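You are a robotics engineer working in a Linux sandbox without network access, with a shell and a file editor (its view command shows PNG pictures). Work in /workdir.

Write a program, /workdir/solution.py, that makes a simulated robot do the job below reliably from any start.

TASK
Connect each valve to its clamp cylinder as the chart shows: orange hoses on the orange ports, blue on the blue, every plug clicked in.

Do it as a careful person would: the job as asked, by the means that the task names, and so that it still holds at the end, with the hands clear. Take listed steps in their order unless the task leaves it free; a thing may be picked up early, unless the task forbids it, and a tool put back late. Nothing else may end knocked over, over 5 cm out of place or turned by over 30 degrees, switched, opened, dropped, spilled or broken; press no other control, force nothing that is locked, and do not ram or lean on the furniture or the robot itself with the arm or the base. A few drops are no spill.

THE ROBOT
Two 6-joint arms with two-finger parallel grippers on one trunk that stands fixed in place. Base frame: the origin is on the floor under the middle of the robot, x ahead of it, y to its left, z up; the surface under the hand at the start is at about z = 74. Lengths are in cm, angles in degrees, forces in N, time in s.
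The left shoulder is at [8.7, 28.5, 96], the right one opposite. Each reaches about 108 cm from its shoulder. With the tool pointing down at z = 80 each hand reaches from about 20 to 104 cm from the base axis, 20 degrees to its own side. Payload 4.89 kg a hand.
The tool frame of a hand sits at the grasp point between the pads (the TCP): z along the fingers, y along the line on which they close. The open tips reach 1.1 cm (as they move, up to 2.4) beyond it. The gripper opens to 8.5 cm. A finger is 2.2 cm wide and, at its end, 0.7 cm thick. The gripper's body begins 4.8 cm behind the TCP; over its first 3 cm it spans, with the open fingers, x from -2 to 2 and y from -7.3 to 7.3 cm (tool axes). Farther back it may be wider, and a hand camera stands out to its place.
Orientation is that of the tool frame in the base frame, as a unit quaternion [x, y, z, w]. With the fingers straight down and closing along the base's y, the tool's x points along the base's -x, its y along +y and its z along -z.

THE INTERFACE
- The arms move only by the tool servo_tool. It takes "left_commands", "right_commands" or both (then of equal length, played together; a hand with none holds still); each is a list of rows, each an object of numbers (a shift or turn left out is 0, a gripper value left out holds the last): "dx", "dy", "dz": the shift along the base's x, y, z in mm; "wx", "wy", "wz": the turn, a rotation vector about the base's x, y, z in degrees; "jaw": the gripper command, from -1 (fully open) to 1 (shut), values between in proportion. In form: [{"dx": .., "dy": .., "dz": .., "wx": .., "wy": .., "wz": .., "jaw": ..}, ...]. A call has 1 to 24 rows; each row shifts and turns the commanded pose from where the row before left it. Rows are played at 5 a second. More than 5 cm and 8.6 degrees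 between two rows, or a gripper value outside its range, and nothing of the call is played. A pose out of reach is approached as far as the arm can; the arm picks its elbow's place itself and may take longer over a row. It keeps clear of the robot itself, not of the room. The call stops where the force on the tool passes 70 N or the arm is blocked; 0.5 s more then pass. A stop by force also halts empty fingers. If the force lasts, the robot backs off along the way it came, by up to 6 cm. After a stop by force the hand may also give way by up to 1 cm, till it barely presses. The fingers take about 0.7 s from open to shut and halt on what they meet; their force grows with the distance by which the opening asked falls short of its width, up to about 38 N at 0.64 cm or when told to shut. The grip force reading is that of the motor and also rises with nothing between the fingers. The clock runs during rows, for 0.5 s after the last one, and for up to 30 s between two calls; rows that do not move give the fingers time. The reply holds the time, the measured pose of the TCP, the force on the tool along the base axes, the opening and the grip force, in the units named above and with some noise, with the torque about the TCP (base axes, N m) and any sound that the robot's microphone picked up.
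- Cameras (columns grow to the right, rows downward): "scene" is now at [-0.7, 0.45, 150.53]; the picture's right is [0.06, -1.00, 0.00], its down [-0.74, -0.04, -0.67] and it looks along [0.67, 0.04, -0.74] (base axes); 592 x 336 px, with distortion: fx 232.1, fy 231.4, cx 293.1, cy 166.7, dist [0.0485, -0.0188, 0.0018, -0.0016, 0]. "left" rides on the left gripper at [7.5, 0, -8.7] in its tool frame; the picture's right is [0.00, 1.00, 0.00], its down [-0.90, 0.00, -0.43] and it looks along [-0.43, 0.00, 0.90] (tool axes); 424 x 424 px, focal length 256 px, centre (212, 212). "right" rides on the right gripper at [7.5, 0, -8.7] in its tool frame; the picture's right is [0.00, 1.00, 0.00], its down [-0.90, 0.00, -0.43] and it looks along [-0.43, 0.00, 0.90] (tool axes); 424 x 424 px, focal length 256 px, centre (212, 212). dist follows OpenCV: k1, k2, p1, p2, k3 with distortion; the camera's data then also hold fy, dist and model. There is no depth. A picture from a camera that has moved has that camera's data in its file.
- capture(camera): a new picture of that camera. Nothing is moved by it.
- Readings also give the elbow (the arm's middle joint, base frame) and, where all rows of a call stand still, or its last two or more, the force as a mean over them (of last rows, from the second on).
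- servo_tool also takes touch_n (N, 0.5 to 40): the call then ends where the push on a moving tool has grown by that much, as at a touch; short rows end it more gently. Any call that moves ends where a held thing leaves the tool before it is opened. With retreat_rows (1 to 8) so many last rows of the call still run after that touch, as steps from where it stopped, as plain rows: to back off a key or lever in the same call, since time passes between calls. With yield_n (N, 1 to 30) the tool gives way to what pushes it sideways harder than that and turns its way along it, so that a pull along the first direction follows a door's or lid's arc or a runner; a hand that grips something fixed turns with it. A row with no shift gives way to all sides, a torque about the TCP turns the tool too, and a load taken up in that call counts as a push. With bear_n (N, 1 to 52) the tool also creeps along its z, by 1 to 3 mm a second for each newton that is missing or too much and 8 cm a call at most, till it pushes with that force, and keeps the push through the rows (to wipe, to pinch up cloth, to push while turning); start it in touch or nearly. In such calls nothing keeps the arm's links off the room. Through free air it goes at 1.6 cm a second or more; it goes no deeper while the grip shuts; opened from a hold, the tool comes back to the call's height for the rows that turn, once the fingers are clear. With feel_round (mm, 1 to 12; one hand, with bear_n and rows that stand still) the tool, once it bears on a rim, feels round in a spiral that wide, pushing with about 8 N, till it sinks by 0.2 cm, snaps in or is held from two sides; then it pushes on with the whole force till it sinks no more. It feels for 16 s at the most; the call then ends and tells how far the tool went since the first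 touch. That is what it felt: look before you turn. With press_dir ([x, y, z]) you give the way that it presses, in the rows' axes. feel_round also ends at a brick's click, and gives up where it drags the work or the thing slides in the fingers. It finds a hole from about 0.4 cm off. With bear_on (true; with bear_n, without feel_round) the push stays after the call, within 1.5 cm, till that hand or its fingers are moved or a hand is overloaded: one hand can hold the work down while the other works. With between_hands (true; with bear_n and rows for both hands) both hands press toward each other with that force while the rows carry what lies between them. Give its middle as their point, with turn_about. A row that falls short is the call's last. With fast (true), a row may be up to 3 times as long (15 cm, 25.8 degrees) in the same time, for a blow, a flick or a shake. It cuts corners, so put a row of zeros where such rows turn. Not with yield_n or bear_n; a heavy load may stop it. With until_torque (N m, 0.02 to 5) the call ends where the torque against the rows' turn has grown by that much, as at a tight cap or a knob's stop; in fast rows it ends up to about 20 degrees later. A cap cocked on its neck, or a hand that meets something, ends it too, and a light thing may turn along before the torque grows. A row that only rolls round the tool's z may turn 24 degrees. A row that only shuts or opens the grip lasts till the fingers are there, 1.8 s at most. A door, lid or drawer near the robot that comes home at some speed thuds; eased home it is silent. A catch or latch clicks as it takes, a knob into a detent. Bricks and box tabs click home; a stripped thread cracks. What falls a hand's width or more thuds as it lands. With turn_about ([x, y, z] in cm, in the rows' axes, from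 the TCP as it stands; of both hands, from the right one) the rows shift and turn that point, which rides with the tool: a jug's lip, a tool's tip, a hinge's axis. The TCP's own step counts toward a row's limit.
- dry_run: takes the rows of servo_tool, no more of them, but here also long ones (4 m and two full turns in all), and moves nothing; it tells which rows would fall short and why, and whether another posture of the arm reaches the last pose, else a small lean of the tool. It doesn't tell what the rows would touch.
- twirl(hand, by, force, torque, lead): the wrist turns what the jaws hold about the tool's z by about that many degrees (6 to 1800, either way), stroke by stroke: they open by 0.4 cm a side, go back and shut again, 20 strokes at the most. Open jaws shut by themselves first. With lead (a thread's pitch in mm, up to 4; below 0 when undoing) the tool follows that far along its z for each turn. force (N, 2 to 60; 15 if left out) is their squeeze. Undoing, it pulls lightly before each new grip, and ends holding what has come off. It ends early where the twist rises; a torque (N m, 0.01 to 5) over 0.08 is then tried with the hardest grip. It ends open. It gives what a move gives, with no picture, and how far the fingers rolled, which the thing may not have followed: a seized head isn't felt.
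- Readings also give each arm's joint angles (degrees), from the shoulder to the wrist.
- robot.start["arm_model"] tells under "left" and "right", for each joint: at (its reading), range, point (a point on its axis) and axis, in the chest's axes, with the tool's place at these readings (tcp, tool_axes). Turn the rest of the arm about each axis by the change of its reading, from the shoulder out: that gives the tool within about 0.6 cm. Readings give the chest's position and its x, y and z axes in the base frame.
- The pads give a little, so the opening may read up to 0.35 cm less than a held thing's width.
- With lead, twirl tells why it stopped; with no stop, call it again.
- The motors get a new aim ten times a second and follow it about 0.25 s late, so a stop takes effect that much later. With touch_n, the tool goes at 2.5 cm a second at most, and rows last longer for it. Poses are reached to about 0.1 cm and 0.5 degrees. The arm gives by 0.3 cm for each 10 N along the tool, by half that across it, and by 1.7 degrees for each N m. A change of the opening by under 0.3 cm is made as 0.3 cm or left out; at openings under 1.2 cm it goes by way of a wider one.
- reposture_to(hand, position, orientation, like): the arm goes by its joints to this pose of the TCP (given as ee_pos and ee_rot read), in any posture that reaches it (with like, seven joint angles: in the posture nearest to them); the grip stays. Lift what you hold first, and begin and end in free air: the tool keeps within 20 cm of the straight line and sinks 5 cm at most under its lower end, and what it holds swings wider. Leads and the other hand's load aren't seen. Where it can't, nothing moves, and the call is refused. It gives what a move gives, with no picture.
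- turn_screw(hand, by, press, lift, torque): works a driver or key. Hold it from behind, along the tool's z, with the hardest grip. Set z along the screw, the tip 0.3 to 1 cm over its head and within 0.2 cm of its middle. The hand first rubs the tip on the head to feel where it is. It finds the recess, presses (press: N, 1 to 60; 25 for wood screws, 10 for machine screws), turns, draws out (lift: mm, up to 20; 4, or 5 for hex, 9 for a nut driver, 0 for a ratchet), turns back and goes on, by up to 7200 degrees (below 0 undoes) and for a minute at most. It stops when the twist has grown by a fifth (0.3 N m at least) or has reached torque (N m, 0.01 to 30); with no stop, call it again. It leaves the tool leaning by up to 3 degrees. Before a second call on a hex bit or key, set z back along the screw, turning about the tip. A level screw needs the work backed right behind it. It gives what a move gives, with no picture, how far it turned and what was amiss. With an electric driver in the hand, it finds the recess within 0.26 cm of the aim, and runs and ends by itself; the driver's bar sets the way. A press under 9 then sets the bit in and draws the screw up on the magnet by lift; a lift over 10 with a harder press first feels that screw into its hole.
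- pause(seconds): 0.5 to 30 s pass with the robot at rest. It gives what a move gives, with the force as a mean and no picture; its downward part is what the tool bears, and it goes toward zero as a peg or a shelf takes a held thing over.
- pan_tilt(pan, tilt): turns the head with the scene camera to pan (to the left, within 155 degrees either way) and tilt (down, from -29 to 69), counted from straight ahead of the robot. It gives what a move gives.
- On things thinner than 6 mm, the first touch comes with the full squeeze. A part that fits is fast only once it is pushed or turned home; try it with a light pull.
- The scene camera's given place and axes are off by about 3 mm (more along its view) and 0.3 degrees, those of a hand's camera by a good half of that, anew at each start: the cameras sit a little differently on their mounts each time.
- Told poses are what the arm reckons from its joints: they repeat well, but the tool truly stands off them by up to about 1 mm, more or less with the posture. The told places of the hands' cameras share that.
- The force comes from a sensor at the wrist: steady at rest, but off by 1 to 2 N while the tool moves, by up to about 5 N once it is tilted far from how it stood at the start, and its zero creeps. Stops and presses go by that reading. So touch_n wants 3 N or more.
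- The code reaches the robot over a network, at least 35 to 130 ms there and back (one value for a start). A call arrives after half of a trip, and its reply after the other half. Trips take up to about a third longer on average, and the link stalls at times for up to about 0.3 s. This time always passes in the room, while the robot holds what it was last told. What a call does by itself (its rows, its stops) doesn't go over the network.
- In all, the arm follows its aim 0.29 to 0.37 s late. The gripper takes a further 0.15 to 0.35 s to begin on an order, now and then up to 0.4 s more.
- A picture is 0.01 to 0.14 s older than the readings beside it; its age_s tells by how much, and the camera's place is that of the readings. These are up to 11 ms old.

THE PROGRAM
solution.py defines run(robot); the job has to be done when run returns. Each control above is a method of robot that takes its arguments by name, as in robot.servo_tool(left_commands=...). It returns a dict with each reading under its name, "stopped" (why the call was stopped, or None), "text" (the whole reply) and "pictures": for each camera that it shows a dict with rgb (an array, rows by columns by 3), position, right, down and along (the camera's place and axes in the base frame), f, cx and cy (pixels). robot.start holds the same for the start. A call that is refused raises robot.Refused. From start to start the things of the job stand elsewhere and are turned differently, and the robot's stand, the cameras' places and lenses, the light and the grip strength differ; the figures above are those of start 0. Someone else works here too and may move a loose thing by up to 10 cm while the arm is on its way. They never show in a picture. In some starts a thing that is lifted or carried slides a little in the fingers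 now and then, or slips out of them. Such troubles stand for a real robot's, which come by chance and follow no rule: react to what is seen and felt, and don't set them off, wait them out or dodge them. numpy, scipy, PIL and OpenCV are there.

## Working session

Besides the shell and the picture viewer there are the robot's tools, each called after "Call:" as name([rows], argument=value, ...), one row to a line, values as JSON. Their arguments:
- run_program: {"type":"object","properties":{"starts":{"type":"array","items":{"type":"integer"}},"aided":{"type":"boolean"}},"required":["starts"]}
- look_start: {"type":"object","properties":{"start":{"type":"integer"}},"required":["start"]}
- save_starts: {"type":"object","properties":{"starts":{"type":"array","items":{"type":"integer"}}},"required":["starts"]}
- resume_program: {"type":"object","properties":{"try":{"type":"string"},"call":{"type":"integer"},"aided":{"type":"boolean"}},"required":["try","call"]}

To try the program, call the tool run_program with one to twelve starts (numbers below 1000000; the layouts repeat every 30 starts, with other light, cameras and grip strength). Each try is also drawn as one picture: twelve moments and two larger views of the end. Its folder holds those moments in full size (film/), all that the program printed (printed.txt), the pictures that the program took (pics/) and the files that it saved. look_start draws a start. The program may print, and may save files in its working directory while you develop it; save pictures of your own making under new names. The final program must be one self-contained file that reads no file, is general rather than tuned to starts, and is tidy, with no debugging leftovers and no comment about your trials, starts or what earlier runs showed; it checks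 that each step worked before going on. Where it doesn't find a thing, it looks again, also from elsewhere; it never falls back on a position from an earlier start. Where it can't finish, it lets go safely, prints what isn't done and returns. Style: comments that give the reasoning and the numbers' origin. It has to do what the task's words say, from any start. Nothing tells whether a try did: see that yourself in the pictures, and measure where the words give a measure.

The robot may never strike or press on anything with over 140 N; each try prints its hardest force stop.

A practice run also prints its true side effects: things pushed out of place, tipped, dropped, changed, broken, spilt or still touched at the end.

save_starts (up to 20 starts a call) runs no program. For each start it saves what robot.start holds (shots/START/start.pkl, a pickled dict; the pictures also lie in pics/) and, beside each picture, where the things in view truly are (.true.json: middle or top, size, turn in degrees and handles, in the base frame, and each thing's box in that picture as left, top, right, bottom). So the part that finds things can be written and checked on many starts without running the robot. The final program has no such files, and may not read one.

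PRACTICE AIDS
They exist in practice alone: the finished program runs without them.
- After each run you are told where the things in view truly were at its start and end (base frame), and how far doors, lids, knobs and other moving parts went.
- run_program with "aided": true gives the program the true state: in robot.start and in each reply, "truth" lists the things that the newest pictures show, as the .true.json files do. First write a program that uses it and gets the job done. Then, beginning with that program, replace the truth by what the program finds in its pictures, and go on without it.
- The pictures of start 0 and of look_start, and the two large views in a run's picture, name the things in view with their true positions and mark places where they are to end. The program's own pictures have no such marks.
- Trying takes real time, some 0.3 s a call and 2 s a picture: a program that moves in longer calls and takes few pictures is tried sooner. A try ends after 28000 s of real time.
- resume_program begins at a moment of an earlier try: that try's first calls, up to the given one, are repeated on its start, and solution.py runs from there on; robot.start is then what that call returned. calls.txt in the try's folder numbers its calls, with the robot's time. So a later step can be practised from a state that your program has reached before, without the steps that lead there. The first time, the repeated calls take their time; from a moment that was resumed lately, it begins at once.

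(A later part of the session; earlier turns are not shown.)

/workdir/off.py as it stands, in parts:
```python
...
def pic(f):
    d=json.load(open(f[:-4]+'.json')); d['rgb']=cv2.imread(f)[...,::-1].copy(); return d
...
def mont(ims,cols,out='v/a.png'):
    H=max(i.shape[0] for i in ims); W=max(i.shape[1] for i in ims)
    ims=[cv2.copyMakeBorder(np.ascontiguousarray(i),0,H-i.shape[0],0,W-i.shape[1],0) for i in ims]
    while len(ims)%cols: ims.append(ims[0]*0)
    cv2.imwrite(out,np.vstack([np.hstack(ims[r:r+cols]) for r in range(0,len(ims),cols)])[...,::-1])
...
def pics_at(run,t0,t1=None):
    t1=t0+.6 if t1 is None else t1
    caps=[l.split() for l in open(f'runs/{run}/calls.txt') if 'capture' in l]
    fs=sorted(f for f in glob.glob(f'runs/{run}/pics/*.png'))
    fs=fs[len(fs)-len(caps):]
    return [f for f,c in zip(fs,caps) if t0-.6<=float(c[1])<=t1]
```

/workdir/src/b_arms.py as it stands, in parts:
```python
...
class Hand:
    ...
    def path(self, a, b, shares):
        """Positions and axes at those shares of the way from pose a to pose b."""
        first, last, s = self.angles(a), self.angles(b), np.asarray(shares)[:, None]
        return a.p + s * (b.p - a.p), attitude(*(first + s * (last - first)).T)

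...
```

```bash
cd /workdir; cat src/g_job.py
```

```text
# ---------------------------------------------------------------- the job
CARRY = TABLE + 18               # a plug's tip at this height lets the other hang clear of the rig
CROSSING = ARCH_TOP + 2          # and at this height it passes over the hoses that are on
FRONT = -33                      # along the rig's x: room for both hands between the robot and the rig

# Where to try for a port's hole: (toward the gripper, across). The hole takes a tip from 0.2 cm off.
# The pads fix a plug across their plane but not within it, so the search runs mostly that way.
PROBES = ((0, 0), (-0.25, 0), (0.25, 0), (-0.5, 0), (0.5, 0), (-0.1, 0.25), (-0.1, -0.25))

# A way to hand the free plug over: the holder's lean, the free plug's bearing from the held one,
# the taker's lean, and a cost for the twist that this will leave in the hose.
Layout = namedtuple("Layout", "holder_lean bearing taker_lean cost")


def hanging(held, bearing):
    """Where the free plug comes to rest when the held one points down. The hose keeps the plane
    of its bend, and the plug's weight draws it down to 7.5 aside and 9.2 lower, leaning by 9 degrees."""
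    return Plug(held.centre + 7.5 * toward(bearing) - 9.2 * UP, unit(-UP - 0.16 * toward(bearing)))


def lean_of(pose):
    return azimuth_of(-pose.R[:, 2])


class Job(Driver):
    def __init__(self, robot):
        super().__init__(robot)
        self.room = None
        self.order = None
        self.done = frozenset()      # the hoses that are on
        self.colour = None           # of the hose in hand
        self.hose = self.ends = None         # where that is to go
        self.misses = 0              # hand-overs of it that have failed
        self.tried = Counter()       # grasps and ways onto the ports; each try makes the next less likely

    def holders(self):
        return [hand for hand in self.hands if hand.grip is not None]

    # ------------------------------------------------------------ places for the hands
    def over(self, hand, x, y, height):
        """The hand with its camera looking straight down on that place of the rig's frame."""
        return camera_pose(self.room.at(x, y, TABLE + height), -90 * hand.side, -CAMERA_TILT)

    def home(self, hand):
        """Where a hand waits: over the hoses of its own side, all of them in its view."""
        return self.over(hand, -17, 41 * hand.side, 39)

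    def go_home(self, hands):
        low = {hand: self.pose(hand).at_height(ARCH_TOP) for hand in hands if self.pose(hand).p[2] < ARCH_TOP - 3}
        if low:
            self.move(low)
        self.move({hand: self.home(hand) for hand in hands}, jaw=OPEN)

    def let_go(self, hands, gap):
        """Opens the fingers and draws back along them, through the space that the gripper has
        taken up, till it is clear of the hoses on the rig."""
        for hand in hands:
            hand.grip = None
        self.open_to(hands, gap)
        self.move({hand: self.pose(hand).backed(4) for hand in hands}, step=1.5)
        goals = {}
        for hand in hands:
            for distance in range(4, 30, 2):
                goals[hand] = self.pose(hand).backed(distance)
                if self.room.clear_of_arches(goals[hand]):
                    break
        self.move(goals, step=3.0)

    # ------------------------------------------------------------ rig and chart
    def find_rig(self):
        rig = spot_rig(View(self.robot.start["pictures"]["scene"]))
        for pan, tilt in ((0, 45), (20, 50), (-20, 50), (0, 60)):
            if rig is None:
                self.move({hand: camera_pose((55, 55 * hand.side, 115), -90 * hand.side, -CAMERA_TILT)
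                           for hand in self.hands})
                self.note(self.robot.pan_tilt(pan=pan, tilt=tilt))
                rig = spot_rig(self.picture("scene"))
        if rig is None:
            raise Trouble("the rig was not found")
        self.room = Room(rig)
        self.go_home(self.hands)
        found = [self.measure_rig(hand) for hand in (self.right, self.left)]
        self.room = Room(rig_pose(*np.mean([rig.p for rig in found], 0),
                                  np.mean([azimuth_of(rig.R[:, 0]) for rig in found])))

    def measure_rig(self, hand):
        """The rig's pose as a hand's camera sees it, and that camera's true place. An error along
        its view shows, from straight above, as one of the ports' height."""
        for x, y, height in ((-12, 7, 31), (-16, 12, 34), (-8, 12, 28)):
            self.move({hand: self.over(hand, x, y * hand.side, height)})
            view = self.picture(hand.name)
            skew = finger_skew(view)
            view.position -= skew * view.axes[0]
            rough = spot_rig(view)
            if rough is not None:
                rig, seen = fit_rig(view, rough, 0.5, 1.0, (5, 3, 2))
                if np.sum(seen > 0.6) >= 8:
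                    hand.lens_shift = np.array([-skew, 0, rig.p[2] - TABLE - PORT_HEIGHT])
                    if hand is self.right:
                        self.go_home([hand])
                    return rig.at_height(TABLE + PORT_HEIGHT)
        raise Trouble("the rig's ports could not be made out")

    def find_links(self):
        for spot in ((-20, 0, 24), (-26, 7, 26), (-26, -7, 26), (-16, 0, 22)):
            # The camera looks level, so that the chart lies in the half of the picture that has no fingers.
            self.move({self.left: camera_pose(self.room.rig.place(spot), self.room.yaw + 180, 62)})
            chart = read_chart(self.look(self.left), self.room.rig)
            if chart is not None:
                links, middle = chart
                print("The chart shows", ", ".join(f"V{v + 1} to C{c + 1}" for v, c in enumerate(links)))
                self.room.chart = (middle - CHART_HALF, middle + CHART_HALF)
                self.order = Order(self.room, self.hands, links)
                return self.go_home([self.left])
        raise Trouble("the chart could not be read")

    # ------------------------------------------------------------ taking a plug
    def take(self, hand, guess, within, aim, side, way_in, opening):
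        """Measures a plug and grips it as near as can be to `aim`, with the gripper toward `side`.
        The hand comes in along `way_in` (tool frame)."""
        def ready(plug):
            pose = pose_for(aim, plug, side)
            return Pose(pose.place(way_in), pose.R)

        # Two pictures, without a turn between them, give its distance and its lean. The first is
        # taken from aside, and from so far back that the fingers hide nothing.
        front, other = ready(guess), self.other(hand)
        away = np.sign(dot(front.R[:, 1], front.p - self.pose(other).p))
        asides = [Pose(front.place((-3, step * away, -7)), front.R) for step in (7, -7, 5, -5, 3, 0)]
        self.move({hand: next((pose for pose in asides if self.room.can_go({hand: [pose], other: [self.pose(other)]})),
                              asides[-1])}, jaw=opening)
        views = [self.look(hand)]
        plug = plug_near(views[0], self.colour, guess, within)
        if plug is None:
            raise NotSeen("the plug is not where it should be")
        self.move({hand: ready(plug)})
        views.append(self.look(hand))
        plug = plug_near(views[1], self.colour, plug, 2.0)
        plug = plug and fit_plug(views, self.colour, plug, 0.7, 15, (8, 4, 2, 2))
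        if plug is None:
            raise Trouble("the plug could not be measured")
        pose = pose_for(aim, plug, side)
        # The pads' lowest corner keeps 0.1 over the bench, whose height is known better than the plug's.
        corners = pose.place([(x * PAD_HALF, y * opening / 2, PAD_END) for x, y in product((1, -1), repeat=2)])
        pose = pose.shifted(max(0, TABLE + 0.1 - corners[:, 2].min()) * UP)
        self.move({hand: Pose(pose.place(0.6 * np.array(way_in)), pose.R)})
        self.close_in(hand, pose, opening)
        grip = plug.seen_from(self.pose(hand))
        self.open_to([hand], 0)
        if not self.holds(hand):
            raise Trouble("the fingers shut on no plug")
        # The pads bring the plug into their middle plane and leave it as it was within that plane.
        hand.grip = Plug(grip.centre * (1, 0, 1), unit(grip.axis * (1, 0, 1)))
        self.check_grip(hand, self.look(hand))

    def close_in(self, hand, pose, opening):
        """The last stretch. A finger that lands on a neighbouring plug sweeps that aside and tries again."""
        for sweep in (5.0, 6.5):
            try:
                return self.move({hand: pose}, step=0.4, touch_n=5)
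            except Blocked:
                self.move({hand: self.pose(hand).shifted(0.2 * UP)})
                self.open_to([hand], sweep)
                self.open_to([hand], opening)
        return self.move({hand: pose}, step=0.4, touch_n=10)

    def check_grip(self, hand, view):
        return None

    # ------------------------------------------------------------ from the bench
    def destinations(self):
        return [(cost + 5 * self.tried[ends[self.left].port], hose, ends)
                for cost, hose, ends in self.order.choices(self.done) if cost < np.inf]

    def front(self, hand, grip, z=CARRY):
        """Off the rig's near corner, from where a held plug is brought to the hand-over."""
        return upright(grip, self.room.at(FRONT, 26 * hand.side, z), 90 * hand.side)

    def ways_out(self, hand, grasp, plug):
        """Routes that lift a lying plug, turn it tip down well away from the rig, and bring it to the front."""
        x, y, _ = self.room.rig.local(plug.tip)
        pose = pose_for(grasp.grip, plug, UP)
        flank = self.room.at(np.clip(x, -20, -12), hand.side * max(hand.side * y, 32), CARRY)
        # A steep grip may have to turn the plug right round, so it first lifts the whole hose.
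        lifted = pose.shifted(10 * UP - 3 * plug.axis if grasp.sure else 22 * UP)
        return [[lifted, upright(grasp.grip, flank, lean), self.front(hand, grasp.grip)] for lean in (180, 90 * hand.side)]

    def choose(self, loose):
        """The plug to start the next hose with, the hand to take it, the grasp, and the way out; or None."""
        later = {}
        for cost, hose, ends in self.destinations():
            for hand, side in product(self.hands, (1, -1)):
                twist = min(layout.cost for layout in self.layouts(hand, 90 * side, ends))
                later[hose % 2, hand, side] = min(later.get((hose % 2, hand, side), np.inf), cost + twist)
        options = []
        for item in loose:
            # A hose that lies across another is best taken first, and one under another last.
            lie = -item.crosses if item.whole else 1 + 4 * item.crosses
            for (style, grasp), hand in product(enumerate(grasps(item)), self.hands):
                if (item.colour, hand, item.side) in later:
                    key = (*np.round(item.plug.centre[:2] / 2), style)
                    options.append((later[item.colour, hand, item.side] + lie + grasp.cost + 8 * self.tried[key],
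                                    key, item, hand, grasp))
        for _, key, item, hand, grasp in sorted(options, key=lambda option: option[0]):
            pose, other = pose_for(grasp.grip, item.plug, UP), self.other(hand)
            for way_out in self.ways_out(hand, grasp, item.plug):
                route = [self.home(hand), pose.shifted(4 * UP).backed(7), pose] + way_out
                if self.room.can_go({hand: route, other: [self.home(other)]}):
                    self.tried[key] += 1
                    return item, hand, grasp, way_out
        return None

    def search(self):
        """Chooses from what the waiting hands see; if that is nothing, from what they see elsewhere."""
        choice = self.choose([item for hand in self.hands for item in survey_bench(self.look(hand))])
        for (x, y), hand in product(((-38, 18), (0, 41), (-36, 45), (-17, 56), (-17, 30)), self.hands):
            pose = self.over(hand, x, y * hand.side, 39)
            if choice is None and self.room.can_go({hand: [self.home(hand), pose]}):
                self.move({hand: pose})
                choice = self.choose(survey_bench(self.look(hand)))
                self.go_home([hand])
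        if choice is None:
            raise Trouble("no loose hose is in reach")
        return choice

    def pick(self):
        item, hand, grasp, way_out = self.search()
        self.colour, self.misses = item.colour, 0
        self.take(hand, item.plug, 2.0, grasp.grip, UP, 4 * UP @ pose_for(grasp.grip, item.plug, UP).R, grasp.opening)
        hand.turn, hand.sure = 90 * item.side, grasp.sure
        for pose in way_out:
            self.move({hand: pose})

    def set_down(self, hand):
        """Lays the hose on the bench at the hand's side, drawn out so that it lies open."""
        for x, y, slope in product((-28, -20, -36), (26, 32), (0, 1)):
            plug = Plug(self.room.at(x, y * hand.side, TABLE + 1.8), toward(90 * hand.side * (2 * slope - 1)))
            pose = pose_for(hand.grip, plug, UP)
            route = [self.front(hand, hand.grip, CARRY + 4), pose.shifted(24 * UP - 14 * plug.axis), pose]
            if self.room.can_go({hand: route}):
                for pose in route:
                    self.move({hand: pose}, step=3.0)
                break
        self.let_go([hand], 4.0)
        self.go_home([hand])

    # ------------------------------------------------------------ from hand to hand
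    def layouts(self, holder, turn, ends):
        last_bearing = azimuth_of(PORTS[ends[self.left].port] - PORTS[ends[self.right].port])
        last_bearing = 90 + wrap(last_bearing - 90)
        for across, taker_turn in product((180, 135, 90, 45, 0), (0, 90, -90, 45, -45)):
            # `across` leads from the right hand's plug to the left hand's.
            bearing = across if holder is self.right else across + 180
            leans = {holder: (bearing + turn) % 360, self.other(holder): (bearing + taker_turn) % 360}
            if 180 <= leans[self.right] <= 315 and 45 <= leans[self.left] <= 180:
                twist = sum(ends[hand].lean - leans[hand] for hand in self.hands) - 2 * (last_bearing - across)
                awkward = sum((wrap(leans[hand] - 112 * hand.side) / 90) ** 2 for hand in self.hands)
                yield Layout(leans[holder], bearing, leans[self.other(holder)], (twist / 150) ** 2 + awkward)

    def spread(self, poses, grips, z):
        """The plugs of those poses upright at height z, drawn 15 cm apart so that the hands can turn."""
        left, right = (grips[hand].carried_by(poses[hand]).tip * (1, 1, 0) for hand in self.hands)
        return {hand: upright(grips[hand], (left + right) / 2 + 7.5 * hand.side * unit(left - right) + z * UP,
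                              lean_of(poses[hand])) for hand in self.hands}

    def over_ports(self, ends, grips, z):
        """Poses that hold both plugs' tips at height z over their ports."""
        return {hand: upright(grips[hand], self.room.at(*PORTS[end.port][:2], z), self.room.yaw + end.lean)
                for hand, end in ends.items()}

    def plan_hand_over(self, holder):
        """Settles where the hose is to go. Gives a layout, the moves that lead to it, and the free plug's place."""
        taker = self.other(holder)
        now = {hand: self.pose(hand) for hand in self.hands}
        grips, fresh = {hand: hand.grip for hand in self.hands}, dict.fromkeys(self.hands, HANGING_GRIP)
        options = [(cost + layout.cost, hose, ends, layout) for cost, hose, ends in self.destinations()
                   if hose % 2 == self.colour for layout in self.layouts(holder, holder.turn, ends)]
        for _, hose, ends, layout in sorted(options, key=lambda option: option[0]):
            for z, x, y in product((CARRY, CARRY + 5), (FRONT, FRONT + 4, FRONT - 4), (0, 6, -6)):
                tip = self.room.at(x, y, z) - 4 * toward(layout.bearing)
                free, side = hanging(standing(tip), layout.bearing), toward(layout.taker_lean)
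                held, taking = upright(holder.grip, tip, layout.holder_lean), pose_for(HANGING_GRIP, free, side)
                if taker.grip is None:
                    moves, leaving = [{holder: held, taker: now[taker]}], now[taker]
                else:
                    there = {holder: held, taker: pose_for(taker.grip, free, side)}
                    moves, leaving = [self.spread(there, grips, CROSSING), there], there[taker].backed(8)
                taken = {holder: upright(HANGING_GRIP, tip, layout.holder_lean), taker: taking}
                onward = [taken, self.spread(taken, fresh, CROSSING), self.over_ports(ends, fresh, CROSSING)]
                if (self.room.can_go({holder: [held], taker: [leaving, taking.backed(12), taking]})
                        and all(self.room.can_go({hand: [poses[hand] for poses in route] for hand in self.hands})
                                for route in ([now] + moves, onward))):
                    self.hose, self.ends = hose, ends
                    return layout, moves, free
        raise Trouble("there is no room to hand the hose over")

    def hand_over(self, holder):
        """The other hand takes the plug that hangs free. If it holds that plug badly, it first lets go of it."""
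        taker = self.other(holder)
        self.misses += 1
        layout, moves, free = self.plan_hand_over(holder)
        for goals in moves:
            self.move(goals)
        if taker.grip is not None:
            self.let_go([taker], 4.0)
        try:
            self.take(taker, free, 6.0, HANGING_GRIP, toward(layout.taker_lean), (0, 0, -5), 4.0)
        except NotSeen:
            holder.turn += 180       # the hose may bend the other way
            raise
        taker.turn, taker.sure = layout.taker_lean - layout.bearing - 180, True
        self.misses = 0

    # ------------------------------------------------------------ onto the ports
    def heard(self, *words):
        found = [sound for sound in self.sounds if any(word in sound for word in words)]
        self.sounds = [sound for sound in self.sounds if sound not in found]
        return bool(found)

    def ease_off(self, hand):
        """Takes back the 0.33 mm for each newton by which a pressing arm has given."""
        self.play({hand: [{"dz": 0.33 * float(self.reading(hand, "wrist_force")[2])}]})

    def push_home(self, hand):
        """Pushes till the plug clicks, which takes about 22 N. One that jams, as it may if it stands
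        a little askew, is rocked about its tip by 3 degrees each way while the push is kept up."""
        if not self.play({hand: [{"dz": -1.5}] * 24}, touch_n=30):
            self.ease_off(hand)
        if self.heard("snap", "click"):
            return True
        rows = [{axis: turn} for axis in ("wx", "wy") for turn in (1.5, 1.5, -1.5, -1.5, -1.5, -1.5, 1.5, 1.5)]
        if not self.play({hand: rows}, bear_n=30, press_dir=[0, 0, -1], turn_about=(self.pose(hand).R @ hand.grip.tip).tolist()):
            self.ease_off(hand)
        return self.heard("snap", "click")

    def find_port(self, hand, index):
        """The port as this hand's camera sees it from close by. The same camera has measured the
        plug, so that its errors, and the arm's, fall out."""
        view = self.look(hand)
        self.check_grip(hand, view)
        rig, seen = fit_rig(view, self.room.rig, 0.2, 0.05, (5, 3, 2))
        return (rig if seen[index] > 0.3 else self.room.rig).place(PORTS[index])

    def plug_in(self, hand, end, port):
        lean = self.room.yaw + end.lean
        self.heard("snap", "click")
        for along, across in PROBES:
            # The hose's pull sets a held tip about 0.1 toward the gripper.
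            aim = port + (along - 0.1) * toward(lean) + across * toward(lean + 90)
            self.move({hand: upright(hand.grip, aim + 0.5 * UP, lean)}, step=1.0)
            self.play({hand: [{"dz": -2.0}] * 12}, touch_n=8)
            # A tip stops level with the port's top on the rim, and 0.5 to 0.7 lower at the seal.
            if port[2] - self.held(hand).tip[2] > 0.28 and self.push_home(hand):
                return self.room.seated.add(end.port)
            self.move({hand: self.pose(hand).shifted((port[2] + 0.6 - self.held(hand).tip[2]) * UP)}, step=0.5)
        hand.sure = False
        raise Trouble("the plug did not click in")

    def connect(self):
        grips = {hand: hand.grip for hand in self.hands}
        self.tried[self.ends[self.left].port] += 1
        self.move(self.spread({hand: self.pose(hand) for hand in self.hands}, grips, CROSSING))
        self.move(self.over_ports(self.ends, grips, CROSSING))
        self.move(self.over_ports(self.ends, grips, TABLE + PORT_HEIGHT + 2.5), step=2.5)
        ports = {hand: self.find_port(hand, end.port) for hand, end in self.ends.items()}
        # The shallower grip is the likelier to need changing, which is easier while no plug is in.
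        for hand in sorted(self.hands, key=lambda hand: hand.grip.centre[0]):
            self.plug_in(hand, self.ends[hand], ports[hand])
        self.done |= {self.hose}
        self.let_go(self.hands, 2.7)
        self.go_home(self.hands)

    # ------------------------------------------------------------ after a trouble
    def recover(self):
        """Brings the hands to where a next step can begin: empty ones home, the others clear of the rig."""
        for hand in self.holders():
            if self.ends and self.hose not in self.done and self.ends[hand].port in self.room.seated:
                self.move({hand: self.pose(hand).shifted(4 * UP)}, step=0.5)
                self.room.seated.discard(self.ends[hand].port)
                self.heard("pop")
        empty = [hand for hand in self.hands
                 if hand.grip is None and np.linalg.norm(self.pose(hand).p - self.home(hand).p) > 2]
        if empty:
            self.let_go(empty, 3.5)
            self.go_home(empty)
        holders = self.holders()
        if len(holders) == 2:
            if not all(self.room.clear_of_arches(self.pose(hand), 8) for hand in holders):
                self.move({hand: self.pose(hand).shifted((CROSSING - self.held(hand).tip[2]) * UP) for hand in holders}, step=2.5)
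                if all(hand.sure for hand in holders):
                    self.left.sure = False
        elif holders and not self.room.clear_of_arches(self.pose(holders[0]), 8):
            # The free plug hangs 9 cm lower and has to clear the arches too.
            hand = holders[0]
            self.move({hand: self.pose(hand).shifted((CROSSING + 9 - self.held(hand).tip[2]) * UP)}, step=2.0)
            self.move({hand: self.front(hand, hand.grip, CROSSING + 9)})

    def step(self):
        holders = self.holders()
        unsure = [hand for hand in holders if not hand.sure]
        if not holders:
            self.pick()
        elif len(holders) == 1 and self.misses >= 4:
            self.set_down(holders[0])
        elif len(holders) == 1:
            self.hand_over(holders[0])
        elif unsure:
            self.hand_over(self.other(unsure[0]))
        else:
            self.connect()

    def work(self):
        troubles, orderly = 0, True
        while len(self.done) < 8 or not orderly:
            count = len(self.done)
            try:
                if orderly:
                    self.step()
                else:
                    self.recover()
                orderly = True
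            except Trouble as trouble:
                print(f"Trouble: {trouble}")
                troubles, orderly = troubles + 1, False
            troubles *= len(self.done) == count
            if troubles > 6:
                return


def run(robot):
    job = Job(robot)
    job.find_rig()
    job.find_links()
    job.work()
```

```bash
cd /workdir; cat src/y_debug.py lf lg off.py x2.py t16.py t15.py t8.py
```

```text
# ======== debugging layer
import json as _json, traceback as _tb, time as _time
np.set_printoptions(precision=2, suppress=True, linewidth=200)
_LOG = []
_J = [None]
_TRUTH = [None]
def _log(*a):
    j = _J[0]
    _LOG.append("%6.1f " % (j.now.get("time_s", 0) if j else 0) + " ".join(map(str, a)))
    open("log.txt", "a").write(_LOG[-1] + "\n")
def _fmt(x):
    if isinstance(x, Hand): return x.name
    if isinstance(x, View): return "view"
    if isinstance(x, dict): return "{" + ",".join(_fmt(k) + ":" + _fmt(v) for k, v in x.items()) + "}"
    if isinstance(x, Loose): return "Loose(%s,%d,side%d,w%d,x%d)" % (_fmt(x.plug), x.colour, x.side, x.whole, x.crosses)
    if isinstance(x, Grasp): return "Grasp(%.1f,slant%d,%s,%.1f)" % (x.cost, round(np.degrees(np.arcsin(x.grip.axis[0]))), x.grip.centre, x.opening)
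    if isinstance(x, list) and x and isinstance(x[0], (Pose, dict)): return "[%d]" % len(x)
    if isinstance(x, Pose): return "P" + str(x.p)
    if isinstance(x, Plug): return "Plug%s%s" % (x.centre, x.axis)
    if isinstance(x, (tuple, list)): return "(" + ",".join(map(_fmt, x)) + ")"
    if isinstance(x, (float, np.floating)): return "%.2f" % x
    return str(x)
def _trace(name, args=True, res=False):
    if not hasattr(Job, name): return
    f = getattr(Job, name)
    def g(self, *a, **k):
        _J[0] = self
        _log(name, _fmt(a) if args else "")
        try:
            r = f(self, *a, **k)
        except Trouble as e:
            if not getattr(e, "_told", 0): _log("  TROUBLE in", name, ":", e); e._told = 1
            raise
        if res: _log("  ->", _fmt(r))
        return r
    setattr(Job, name, g)
for _n in ("pick", "hand_over", "connect", "let_go", "recover", "set_down", "take"): _trace(_n, False)
_pi0 = Job.plug_in
def _pi(self, hand, end, port):
    _log("plug_in", hand.name, _fmt(end), "port off", self.room.rig.local(port) - PORTS[end.port])
    _pi0(self, hand, end, port)
    F = np.array([toward(end.lean), toward(end.lean + 90), UP]).T
    _log("  SEAT", hand.name, "slant%d" % round(np.degrees(np.arcsin(hand.grip.axis[0]))), (self.held(hand).tip - port) @ F)
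Job.plug_in = _pi
_trace("plug_in", False)
for _n in ("choose", "plan_hand_over"): _trace(_n, False, True)
_pic0 = Driver.picture
def _pic(self, camera):
    r = self.robot.capture(camera=camera)
    _TRUTH[0] = r.get("truth")
    return View(r["pictures"][camera])
Driver.picture = _pic
def _true_err(self, hand):
    if not _TRUTH[0] or hand.grip is None: return ""
    h = self.held(hand); c = h.centre + 0.7 * h.axis
    ps = [np.array(t["centre"]) for t in (_TRUTH[0]["things"] if isinstance(_TRUTH[0], dict) else _TRUTH[0]) if "plug" in t["name"]]
    if not ps: return ""
    p = min(ps, key=lambda p: np.linalg.norm(p - c))
    F = frame(h.axis, self.pose(hand).R[:, 0])
    return "true(out,y,along)=%s" % ((p - c) @ F)
_cg0 = Job.check_grip
def _cg(self, hand, view):
    r = _cg0(self, hand, view)
    h = self.held(hand); F = frame(h.axis, self.pose(hand).R[:, 0])
    _log("  grip", hand.name, _fmt(hand.grip), "gap %.2f" % self.reading(hand, "finger_gap"),
         "seen", r if not isinstance(r, Plug) else "%s %s" % ((r.centre - h.centre) @ F, np.degrees(r.axis @ F)[:2]), _true_err(self, hand))
    return r
Job.check_grip = _cg
_play0 = Driver.play
def _play(self, rows, **o):
    r = _play0(self, rows, **o)
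    if r or o or self.now.get("heard"):
        for h in rows:
            _log("   play", h.name, o if len(str(o)) < 70 else list(o), "|", r and r.replace(": the force on the tool changed by as much as was asked; the commanded pose now lies on the row's line, as far along as the tool got", " touch"), "|", self.now.get("heard") or "", "F", self.reading(h, "wrist_force"),
                 "tip %s" % self.room.rig.local(self.held(h).tip) if h.grip is not None else "tcp %s" % self.pose(h).p)
    return r
Driver.play = _play
_run0 = run
def run(robot):
    try:
        _run0(robot)
    except Exception as e:
        _log(_tb.format_exc()); print("EXC", repr(e))
        for c in ("scene", "left", "right"): robot.capture(camera=c)
    print("done", len(_J[0].done), "sounds", _J[0].sounds)
#!/bin/sh
# lf RUN t0 t1
awk -v a=$2 -v b=$3 '$1>=a && $1<=b' /workdir/runs/$1/log.txt | sed "s/  */ /g; s/{'touch_n': /t/; s/stopped in row /r/; s/ (right hand)//; s/ (left hand)//; s/ true(out,y,along).*//; s/play //; s/\['bear_n', 'press_dir', 'turn_about'\]/wig/" | grep -v -E "^ ?[0-9.]+ (plug_in|take|choose|plan_hand_over) *$" | cut -c1-${4:-170}
#!/bin/sh
cut -c1-${2:-200} /workdir/runs/$1/log.txt
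import json,glob,cv2,numpy as np,importlib,sys,os,re
np.set_printoptions(precision=2,suppress=True,linewidth=170)
def pic(f):
    d=json.load(open(f[:-4]+'.json')); d['rgb']=cv2.imread(f)[...,::-1].copy(); return d
def pics(run,cam='*'): return sorted(glob.glob(f'runs/{run}/pics/*_{cam}.png'))
def mont(ims,cols,out='v/a.png'):
    H=max(i.shape[0] for i in ims); W=max(i.shape[1] for i in ims)
    ims=[cv2.copyMakeBorder(np.ascontiguousarray(i),0,H-i.shape[0],0,W-i.shape[1],0) for i in ims]
    while len(ims)%cols: ims.append(ims[0]*0)
    cv2.imwrite(out,np.vstack([np.hstack(ims[r:r+cols]) for r in range(0,len(ims),cols)])[...,::-1])
S=[29,7,16,12,27,9,8,6,3,15,25,10]
RIG=np.round(np.load('rigs.npy')[:,:2]/5)*5
def overlay(so,v,c,q,half=60,k=4):
    m=v.project(q.centre).round().astype(int); im=cv2.getRectSubPix(v.rgb.astype(np.uint8),(2*half+1,2*half+1),(float(m[0]),float(m[1]))); im=cv2.resize(im,None,fx=k,fy=k,interpolation=cv2.INTER_CUBIC)
    for p in list(v.project(so.sleeve_outline(q,c,v)[1]))+[v.project(q.tip)]:
        cv2.circle(im,tuple(((p-m+half+.5)*k-.5).round().astype(int).tolist()),1,(0,255,0),-1)
    return im
def pics_at(run,t0,t1=None):
    t1=t0+.6 if t1 is None else t1
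    caps=[l.split() for l in open(f'runs/{run}/calls.txt') if 'capture' in l]
    fs=sorted(f for f in glob.glob(f'runs/{run}/pics/*.png'))
    fs=fs[len(fs)-len(caps):]
    return [f for f,c in zip(fs,caps) if t0-.6<=float(c[1])<=t1]

def run(robot):
    import pickle
    class R:
        start=dict(robot.start)
    j=Job.__new__(Job); j.robot=robot; j.sounds=[]
    j.now=robot.pause(seconds=0.5)
    st=ST
    j.left,j.right=j.hands=[Hand(n,st) for n in ("left","right")]
    j.room=Room(rig_pose(85.43,9.95,79,0)); h=j.right
    g=Plug(np.array([-.46,0,1.97]),unit(np.array([.67,0,.74]))); h.grip=g
    way=j.ways_out(h,Grasp(0,g,3.2,True),j.held(h))
    def look():
        r=robot.capture(camera="scene"); t=r["truth"]; t=t["things"] if isinstance(t,dict) else t
        print(j.held(h).centre.round(1),j.held(h).axis.round(2),j.reading(h,"wrist_force"),[np.round(x["centre"],1).tolist() for x in t[:3]])
    look()
    p0=j.play
    def play(rows,**o):
        r=p0(rows,**o); look(); return r
    j.play=play
    for pose in way[1]: j.move({h:pose})
false=False
ST={"arm_model": {"left": {"at": [-3.69, 5.36, 0.0, 106.2, 111.57, 89.98, -3.71], "range": [[-170.0, 170.0], [-95.0, 112.0], [0.0, 0.0], [2.0, 164.0], [-66.0, 273.0], [-170.0, 170.0], [-175.0, 175.0]], "point": [[6.0, 42.0, 0.0], [6.89, 28.23, 0.0], [6.89, 28.23, 0.0], [10.01, 41.56, 42.31], [46.39, 43.9, 27.91], [47.21, 31.23, 27.91], [57.19, 31.87, 17.91]], "axis": [[0.0, 0.0, -1.0], [-0.0643, 0.9979, 0.0], [0.0, 0.0, 0.0], [-0.0643, 0.9979, 0.0], [0.0643, -0.9979, 0.0], [0.9979, 0.0643, 0.0001], [-0.0001, 0.0004, 1.0]], "slides": [false, false, false, false, false, false, false], "tcp": [57.19, 31.86, 3.7], "tool_axes": [[-1.0, 0.0004, -0.0001], [0.0004, 1.0, -0.0004], [0.0001, -0.0004, -1.0]]}, "right": {"at": [21.09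, 12.57, 0.0, 85.12, 97.69, 89.95, 21.04], "range": [[-170.0, 170.0], [-95.0, 112.0], [0.0, 0.0], [2.0, 164.0], [-66.0, 273.0], [-170.0, 170.0], [-175.0, 175.0]], "point": [[6.0, -42.0, 0.0], [1.03, -29.12, 0.0], [1.03, -29.12, 0.0], [14.38, -38.02, 41.48], [50.63, -24.04, 36.23], [46.05, -12.19, 36.23], [55.38, -8.58, 26.23]], "axis": [[0.0, 0.0, 1.0], [-0.3599, 0.933, 0.0], [0.0, 0.0, 0.0], [-0.3599, 0.933, 0.0], [0.3599, -0.933, 0.0], [-0.933, -0.3599, 0.0001], [-0.0004, 0.0008, -1.0]], "slides": [false, false, false, false, false, false, false], "tcp": [55.37, -8.57, 12.02], "tool_axes": [[-1.0, -0.001, 0.0004], [-0.001, 1.0, 0.0008], [-0.0004, 0.0008, -1.0]]}}, "chest position": [-0.01, -0.0, 96.01]}
from off import *
import pickle,sys,time
import solution
from solution import *
st=pickle.load(open('shots/7/start.pkl','rb')); H=[Hand(n,st) for n in('left','right')]
for runs in ((0,),(0,4,8)):
  solution.RUNS=runs
  for rig in ((75,5),(75,-10),(85,5),(90,0),(90,10),(90,-10)):
    room=Room(rig_pose(*rig,79,0)); room.chart=(-21,21); t=time.time(); o=Order(room,H,(2,0,3,1))
    def show(done,ends):
        return ' '.join('%s%d@%d+%d'%(h.name[0],*e)+(lambda c:'(%.0f)'%c if c>.5 else '')(o.overlap[h,e.port][o.ends[h,e.port].index(e),list(done)].sum()) for h,e in ends.items())
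    done=frozenset(); out=[]
    for k in range(8):
        c,hose,ends=o.choices(done)[0]; out.append(show(done,ends)); done|={hose}
    print(rig,round(o.to_come[frozenset()],1),'%.0fs'%(time.time()-t),' | '.join(out))
import re,glob,numpy as np,sys
np.set_printoptions(precision=2,suppress=True,linewidth=200)
from solution import PORTS,toward
import cv2
def vec(s): return np.array(list(map(float,s.split())))
ev=[]
for f in sorted(glob.glob(f'runs/{sys.argv[1]}_*/log.txt')):
    cur=None
    for l in open(f):
        m=re.search(r'plug_in (\w+) \((\d+),(\d+)\) port off \[(.*)\]',l)
        if m: cur=dict(run=f.split('/')[1],t=float(l.split()[0]),hand=m[1],port=int(m[2]),lean=int(m[3]),off=vec(m[4]),pr=[],seat=None); ev.append(cur)
        m=re.search(r'play \w+ (\{.*\}|\[.*\]) \| (.*?) \| (.*?) ?F \[(.*?)\] tip \[(.*?)\]',l)
        if m and cur and not cur.get('end'): cur['pr'].append((m[1],vec(m[4]),vec(m[5])-PORTS[cur['port']]-cur['off'],m[3]))
        if 'SEAT' in l: cur['seat']=vec(re.search(r'\[(.*)\]',l)[1]); cur['end']=1
        if 'TROUBLE in plug_in' in l: cur['end']=1
pts=[]
for e in ev:
    F=np.array([toward(e['lean']),toward(e['lean']+90),[0,0,1]]).T
    if e['seat'] is not None:
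        for o,f,t,h in e['pr']:
            if "8}" in o: pts.append(np.r_[t@F-e['seat']])
    else:
        print(e['run'][4:],e['t'],e['hand'][0],e['port'],e['lean'],' '.join(('%.2f'%t[2] if '8}' in o else '[%.2f]'%t[2]) for o,f,t,h in e['pr']),'F0',e['pr'][0][1] if e['pr'] else '')
pts=np.array(pts); s=np.array([e['seat'] for e in ev if e['seat'] is not None]); print(len(s),s.mean(0),s.std(0))
im=np.full((400,800,3),255,np.uint8)
for x in np.arange(-.8,.81,.1): cv2.line(im,(int(400+x*500),0),(int(400+x*500),400),(0,0,255) if abs(x)<.01 else (220,220,220))
for z in np.arange(.4,1.81,.1): cv2.line(im,(0,int((1.8-z)*280)),(800,int((1.8-z)*280)),(0,0,255) if abs(z-1.4)<.01 else (220,220,220))
for p in pts: cv2.circle(im,(int(400+p[0]*500),int((1.8-p[2])*280)),2,(0,0,0),-1)
cv2.imwrite('v/a.png',im)
from off import *
import pickle,time
from solution import *
import solution
solution._log=lambda *a:None
class Fake:
    def __init__(s,k): s.start=pickle.load(open(f'shots/{k}/start.pkl','rb'))
for s in S:
    j=Job(Fake(s)); j.room=Room(rig_pose(*RIG[s],79,0)); loose=[]
    links,m=read_chart(View(pic(pics(f'013_start{s}','left')[2])),j.room.rig); j.room.chart=(m-21,m+21); j.order=Order(j.room,j.hands,links)
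    for h in j.hands:
        loose+=survey_bench(View(pic(pics(f'013_start{s}',h.name)[1])))
    print(s,RIG[s],round(j.order.to_come[frozenset()],1))
    out=[];t=time.time(); j.room.seated=set(range(16))
    for l in loose:
        try:
            for h in j.hands: h.grip=None
            item,h,g,w=j.choose([l]); o=h.name[0]+str(int(round(np.degrees(np.arcsin(g.grip.axis[0])))))+'(%.0f)'%g.cost
            h.grip=g.grip; h.turn=90*item.side; j.colour=item.colour; P={h:w[-1],j.other(h):j.home(j.other(h))}; j.pose=lambda hh:P[hh]
            L,mv,free=j.plan_hand_over(h); o+='%d/%d/%d'%L[:3]
            if not g.sure:
                t2=j.other(h); t2.grip=HANGING_GRIP; t2.turn=L.taker_lean-L.bearing-180; P=dict(mv[-1]); P[t2]=pose_for(t2.grip,free,toward(L.taker_lean))
                L,mv,free=j.plan_hand_over(t2); o+='>%d/%d/%d'%L[:3]
        except Trouble as e: o+='X'+str(e)[:5]
        except TypeError: o='None'
        out.append(o)
    print('   ',*out,round(time.time()-t,1))
```

```bash
cd /workdir; ls runs | tail -30; ls runs/018_start0 runs/018_start0/film; nproc; free -g
```

```text
013_start7
013_start8
013_start9
014_start0
014_start12
014_start7
015_start0
015_start7
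016_start0
016_start12
016_start3
016_start7
016_start9
017_start0
017_start12
017_start7
017_start9
018_start0
018_start12
018_start16
018_start27
018_start29
018_start3
018_start7
018_start9
019_start9
020_start9
021_start9
022_start9
023_start9
runs/018_start0:
calls.txt
film
film.png
log.txt
pics
printed.txt
solution.py

runs/018_start0/film:
00_0s.png
01_39s.png
02_77s.png
03_130s.png
04_186s.png
05_259s.png
06_367s.png
07_514s.png
08_668s.png
09_825s.png
10_966s.png
11_1129s.png
2
               total        used        free      shared  buff/cache   available
Mem:               3           0           3           0           0           3
Swap:              0           0           0
```

View /workdir/start0/pics/000_scene.png

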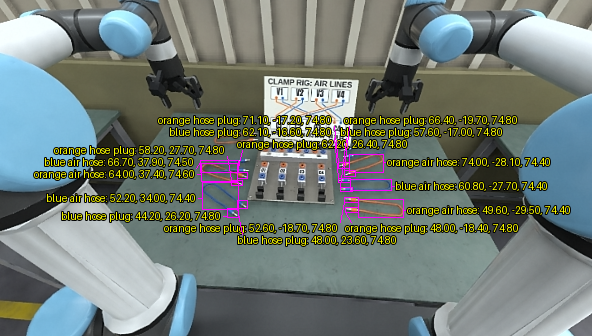

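View /workdir/runs/018_start0/film.png

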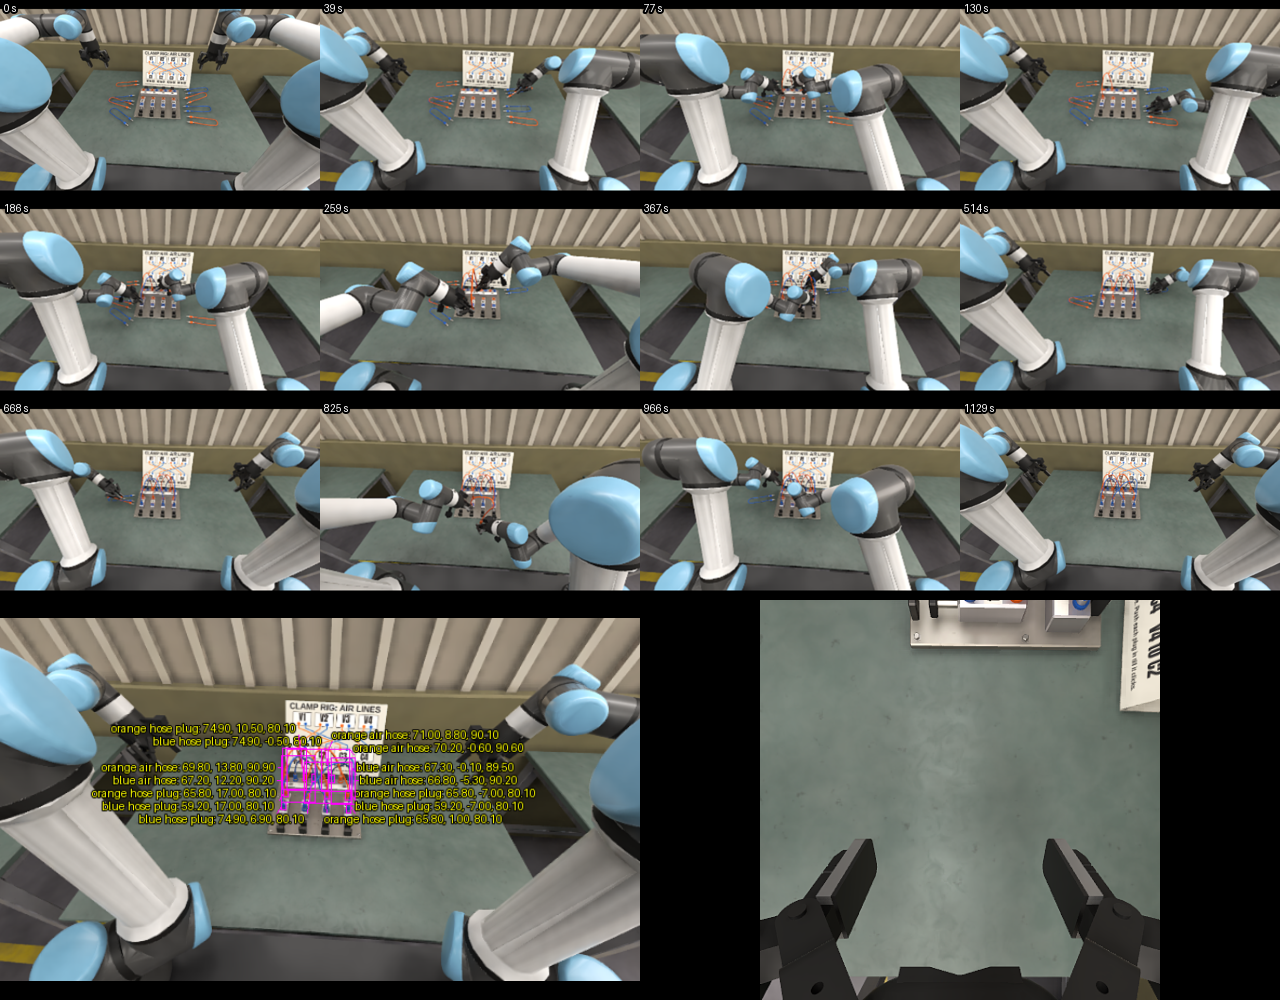

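```bash
cd /workdir; cat runs/018_start0/printed.txt | head -30; ./lf 018_start0 0 200 | head -70
```

```text
The chart shows V1 to C3, V2 to C1, V3 to C4, V4 to C2
Trouble: the plug did not click in
Trouble: the plug did not click in
Trouble: the plug did not click in
Trouble: the plug did not click in
Trouble: the plug did not click in
done 8 sounds []
 27.9 pick 
 27.9 -> (Loose(Plug[ 66.62 -20.4 74.8 ][-0.51 0.86 0.01],0,side1,w1,x1),right,Grasp(0.0,slant36,[-0.57 0. 1.89],3.2),[3])
 36.1 right t5} | None | F [ 0.3 0.6 -0.9] tcp [ 67.33 -21.43 76.32]
 37.7 grip right Plug[-0.62 0. 1.9 ][ 0.58 -0. 0.81] gap 1.60 seen None
 48.3 hand_over 
 48.3 -> ((270,180,135,0.13),[1],Plug[38.33 -1.11 86. ][ 0.16 -0. -0.99])
 63.9 left t5} | None | F [-0.4 -2.2 -1.2] tcp [37.37 0.13 87.05]
 65.4 grip left Plug[-0.04 -0. 1.56][ 0.64 -0. 0.77] gap 1.64 seen None
 65.4 connect 
 73.6 grip left Plug[-0.04 -0. 1.56][ 0.64 -0. 0.77] gap 1.64 seen None
 73.6 grip right Plug[-0.62 0. 1.9 ][ 0.58 -0. 0.81] gap 1.60 seen None
 73.6 plug_in right (2,225) port off [0.1 0.1 0.08]
 77.1 right t8} | r7 touch | F [-0.6 -0.5 0.4] tip [ 0.14 5.65 -0. ]
 81.4 right t8} | r7 touch | F [-1.3 0. 1.8] tip [0.34 5.88 0.11]
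 86.0 right t8} | r9 touch | F [-0.3 0.4 -3. ] tip [ 0.08 5.55 -0.55]
 90.9 right t30} | r22 touch | snap F [0. 0.2 1.8] tip [ 0.19 5.62 -1.32]
 90.9 SEAT right slant36 [-0.08 0.05 -1.4 ]
 90.9 plug_in left (8,120) port off [0.04 0.05 0. ]
 93.9 left t8} | r6 touch | F [ 0.2 -1.9 -0.8] tip [-9.03 12.06 -0.1 ]
 98.1 left t8} | r6 touch | F [ 0.7 -2. -0.1] tip [-8.87 11.83 0.09]
 102.5 left t8} | r8 touch | F [ 2.2 -1.7 -5. ] tip [-9.07 12.14 -0.56]
 106.6 left t30} | r18 touch | snap F [ 1.4 -2.2 0.7] tip [-9.04 12.13 -1.33]
 106.6 SEAT left slant40 [ 0.06 -0.05 -1.33]
 106.6 let_go 
 121.7 pick 
 121.7 -> (Loose(Plug[ 57.5 -17.79 74.78][-0.1 0.99 0. ],1,side1,w1,x0),right,Grasp(0.0,slant36,[-0.57 0. 1.89],3.2),[3])
 130.4 right t5} | None | F [ 0.4 0.8 -0.2] tcp [ 57.68 -18.96 76.29]
 131.7 grip right Plug[-0.64 0. 1.91][0.59 0. 0.81] gap 1.60 seen None
 142.9 hand_over 
 142.9 -> ((270,180,135,0.13),[1],Plug[38.33 -1.11 86. ][ 0.16 -0. -0.99])
 158.4 left t5} | None | F [ 0. -2.5 -0.7] tcp [37.29 0.13 87.19]
 159.9 grip left Plug[-0.08 -0. 1.68][ 0.64 -0. 0.77] gap 1.64 seen None
 159.9 connect 
 167.8 grip left Plug[-0.08 -0. 1.68][ 0.64 -0. 0.77] gap 1.64 seen None
 167.8 grip right Plug[-0.64 0. 1.91][0.59 0. 0.81] gap 1.60 seen None
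 167.8 plug_in right (3,225) port off [0.08 0.11 0.09]
 171.2 right t8} | r7 touch | F [-0.7 -0.6 1.1] tip [ 0.14 1.99 -0.14]
 175.6 right t8} | r7 touch | F [-1.2 0.1 1.1] tip [0.36 2.28 0.08]
 180.3 right t8} | r9 touch | F [ 1.6 1.8 -3. ] tip [ 0.13 2. -0.62]
 184.8 right t30} | r20 touch | snap F [0.9 3.4 2.8] tip [ 0.2 2.06 -1.32]
 184.8 SEAT right slant36 [-0.12 0.05 -1.42]
 184.8 plug_in left (9,105) port off [ 0.04 0.05 -0.03]
 188.0 left t8} | r6 touch | F [ 0.3 -0.3 -1. ] tip [-15.62 12.04 -0.08]
 191.9 left t8} | r6 touch | F [ 0.8 -2.3 -0.6] tip [-15.56 11.73 0.06]
 196.3 left t8} | r8 touch | F [ 0.8 -1.4 -5.4] tip [-15.65 12.11 -0.53]
```

```bash
cd /workdir; sed -n 300,335p runs/018_start27/calls.txt | cut -c1-100; grep -n -E "pick|->|TROUBLE" runs/018_start27/log.txt | tail -32 | cut -c1-190
```

```text
300 602.0 s servo_tool
301 602.1 s capture
302 602.3 s capture
303 605.5 s servo_tool
304 605.6 s capture
305 607.2 s servo_tool
306 607.3 s capture
307 608.7 s servo_tool
308 611.5 s servo_tool
309 612.9 s servo_tool
310 613.0 s capture
311 614.6 s servo_tool
312 618.6 s servo_tool
313 622.6 s servo_tool
314 626.8 s servo_tool
315 629.4 s servo_tool
316 634.5 s servo_tool
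317 634.6 s capture
318 636.0 s servo_tool
319 637.9 s servo_tool
320 639.2 s servo_tool
321 644.3 s servo_tool
322 648.5 s servo_tool
323 652.9 s servo_tool
324 657.2 s servo_tool
325 657.4 s capture
326 658.8 s servo_tool
327 660.6 s servo_tool
328 662.0 s servo_tool
329 666.4 s servo_tool
330 670.8 s servo_tool
331 675.1 s servo_tool
332 680.1 s servo_tool
333 680.2 s capture
334 681.6 s servo_tool
335 683.4 s servo_tool
63: 233.7 pick 
65: 233.7   -> (Loose(Plug[81.   38.48 74.79][ 0.05 -1.   -0.  ],0,side1,w1,x0),left,Grasp(0.0,slant36,[-0.57  0.    1.89],2.3),[3])
71: 257.5   -> ((90,360,270,0.12),[1],Plug[45.41 10.08 86.  ][-0.16  0.   -0.99])
89: 319.0 pick 
91: 319.0   -> (Loose(Plug[58.32 31.54 74.77][ 0.1  -0.99  0.01],0,side-1,w1,x0),left,Grasp(0.0,slant36,[-0.57  0.    1.89],3.2),[3])
97: 342.1   -> ((135,225,225,0.40),[1],Plug[39.44  7.6  86.  ][ 0.11  0.11 -0.99])
117: 408.3 pick 
119: 408.3   -> (Loose(Plug[45.85 30.38 74.78][ 0.02 -1.   -0.01],1,side1,w1,x0),left,Grasp(0.0,slant36,[-0.57  0.    1.89],3.2),[3])
125: 431.9   -> ((90,360,270,0.12),[1],Plug[45.41 10.08 86.  ][-0.16  0.   -0.99])
143: 492.0 pick 
145: 492.0   -> (Loose(Plug[ 71.82 -10.69  74.79][-0.18  0.98  0.  ],0,side1,w0,x1),right,Grasp(0.0,slant36,[-0.57  0.    1.89],3.2),[3])
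151: 514.2   -> ((225,135,180,0.93),[1],Plug[39.44 12.55 86.  ][ 0.11 -0.11 -0.99])
153: 522.0   TROUBLE in take : the plug is not where it should be
158: 531.5   -> ((270,0,90,1.04),[1],Plug[45.41 10.08 86.  ][-0.16 -0.   -0.99])
178: 602.0 pick 
180: 602.0   -> (Loose(Plug[ 82.11 -16.63  74.77][0.73 0.68 0.  ],1,side1,w1,x0),right,Grasp(1.3,slant42,[-0.5   0.    1.97],2.1),[3])
186: 626.8   -> ((225,135,180,0.69),[1],Plug[39.44 12.55 86.  ][ 0.11 -0.11 -0.99])
188: 634.5   TROUBLE in take : the plug is not where it should be
193: 644.3   -> ((315,45,90,1.16),[1],Plug[44.39 12.55 86.  ][-0.11 -0.11 -0.99])
195: 657.2   TROUBLE in take : the plug is not where it should be
200: 670.8   -> ((225,135,180,0.69),[1],Plug[39.44 12.55 86.  ][ 0.11 -0.11 -0.99])
202: 680.1   TROUBLE in take : the plug is not where it should be
207: 689.8   -> ((315,45,90,1.16),[1],Plug[44.39 12.55 86.  ][-0.11 -0.11 -0.99])
209: 702.8   TROUBLE in take : the plug is not where it should be
214: 740.6 pick 
216: 740.6   -> (Loose(Plug[ 46.49 -15.96  74.78][-0.13  0.99  0.  ],1,side1,w1,x0),right,Grasp(0.0,slant36,[-0.57  0.    1.89],3.2),[3])
222: 762.2   -> ((225,135,180,0.69),[1],Plug[39.44 12.55 86.  ][ 0.11 -0.11 -0.99])
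224: 769.9   TROUBLE in take : the plug is not where it should be
229: 779.2   -> ((315,45,90,1.16),[1],Plug[44.39 12.55 86.  ][-0.11 -0.11 -0.99])
231: 792.2   TROUBLE in take : the plug is not where it should be
236: 805.9   -> ((225,135,180,0.69),[1],Plug[39.44 12.55 86.  ][ 0.11 -0.11 -0.99])
238: 815.1   TROUBLE in take : the plug is not where it should be
```

```bash
cd /workdir; cat > /tmp/a.py <<'E'
import sys; sys.path.insert(0,'/workdir')
from off import *
fs=pics_at('018_start27',492,635)
print(fs)
ims=[pic(f)['rgb'] for f in fs]
sel=[1,2,3,5,-5,-4,-3,-1]
mont([ims[k] for k in sel],4)
E
python3 /tmp/a.py
```

```text
['runs/018_start27/pics/291_left.png', 'runs/018_start27/pics/292_right.png', 'runs/018_start27/pics/294_right.png', 'runs/018_start27/pics/296_right.png', 'runs/018_start27/pics/300_right.png', 'runs/018_start27/pics/307_left.png', 'runs/018_start27/pics/315_left.png', 'runs/018_start27/pics/317_left.png', 'runs/018_start27/pics/322_left.png', 'runs/018_start27/pics/326_left.png', 'runs/018_start27/pics/327_right.png', 'runs/018_start27/pics/347_left.png', 'runs/018_start27/pics/348_right.png', 'runs/018_start27/pics/350_right.png', 'runs/018_start27/pics/352_right.png', 'runs/018_start27/pics/357_right.png', 'runs/018_start27/pics/364_left.png']
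```

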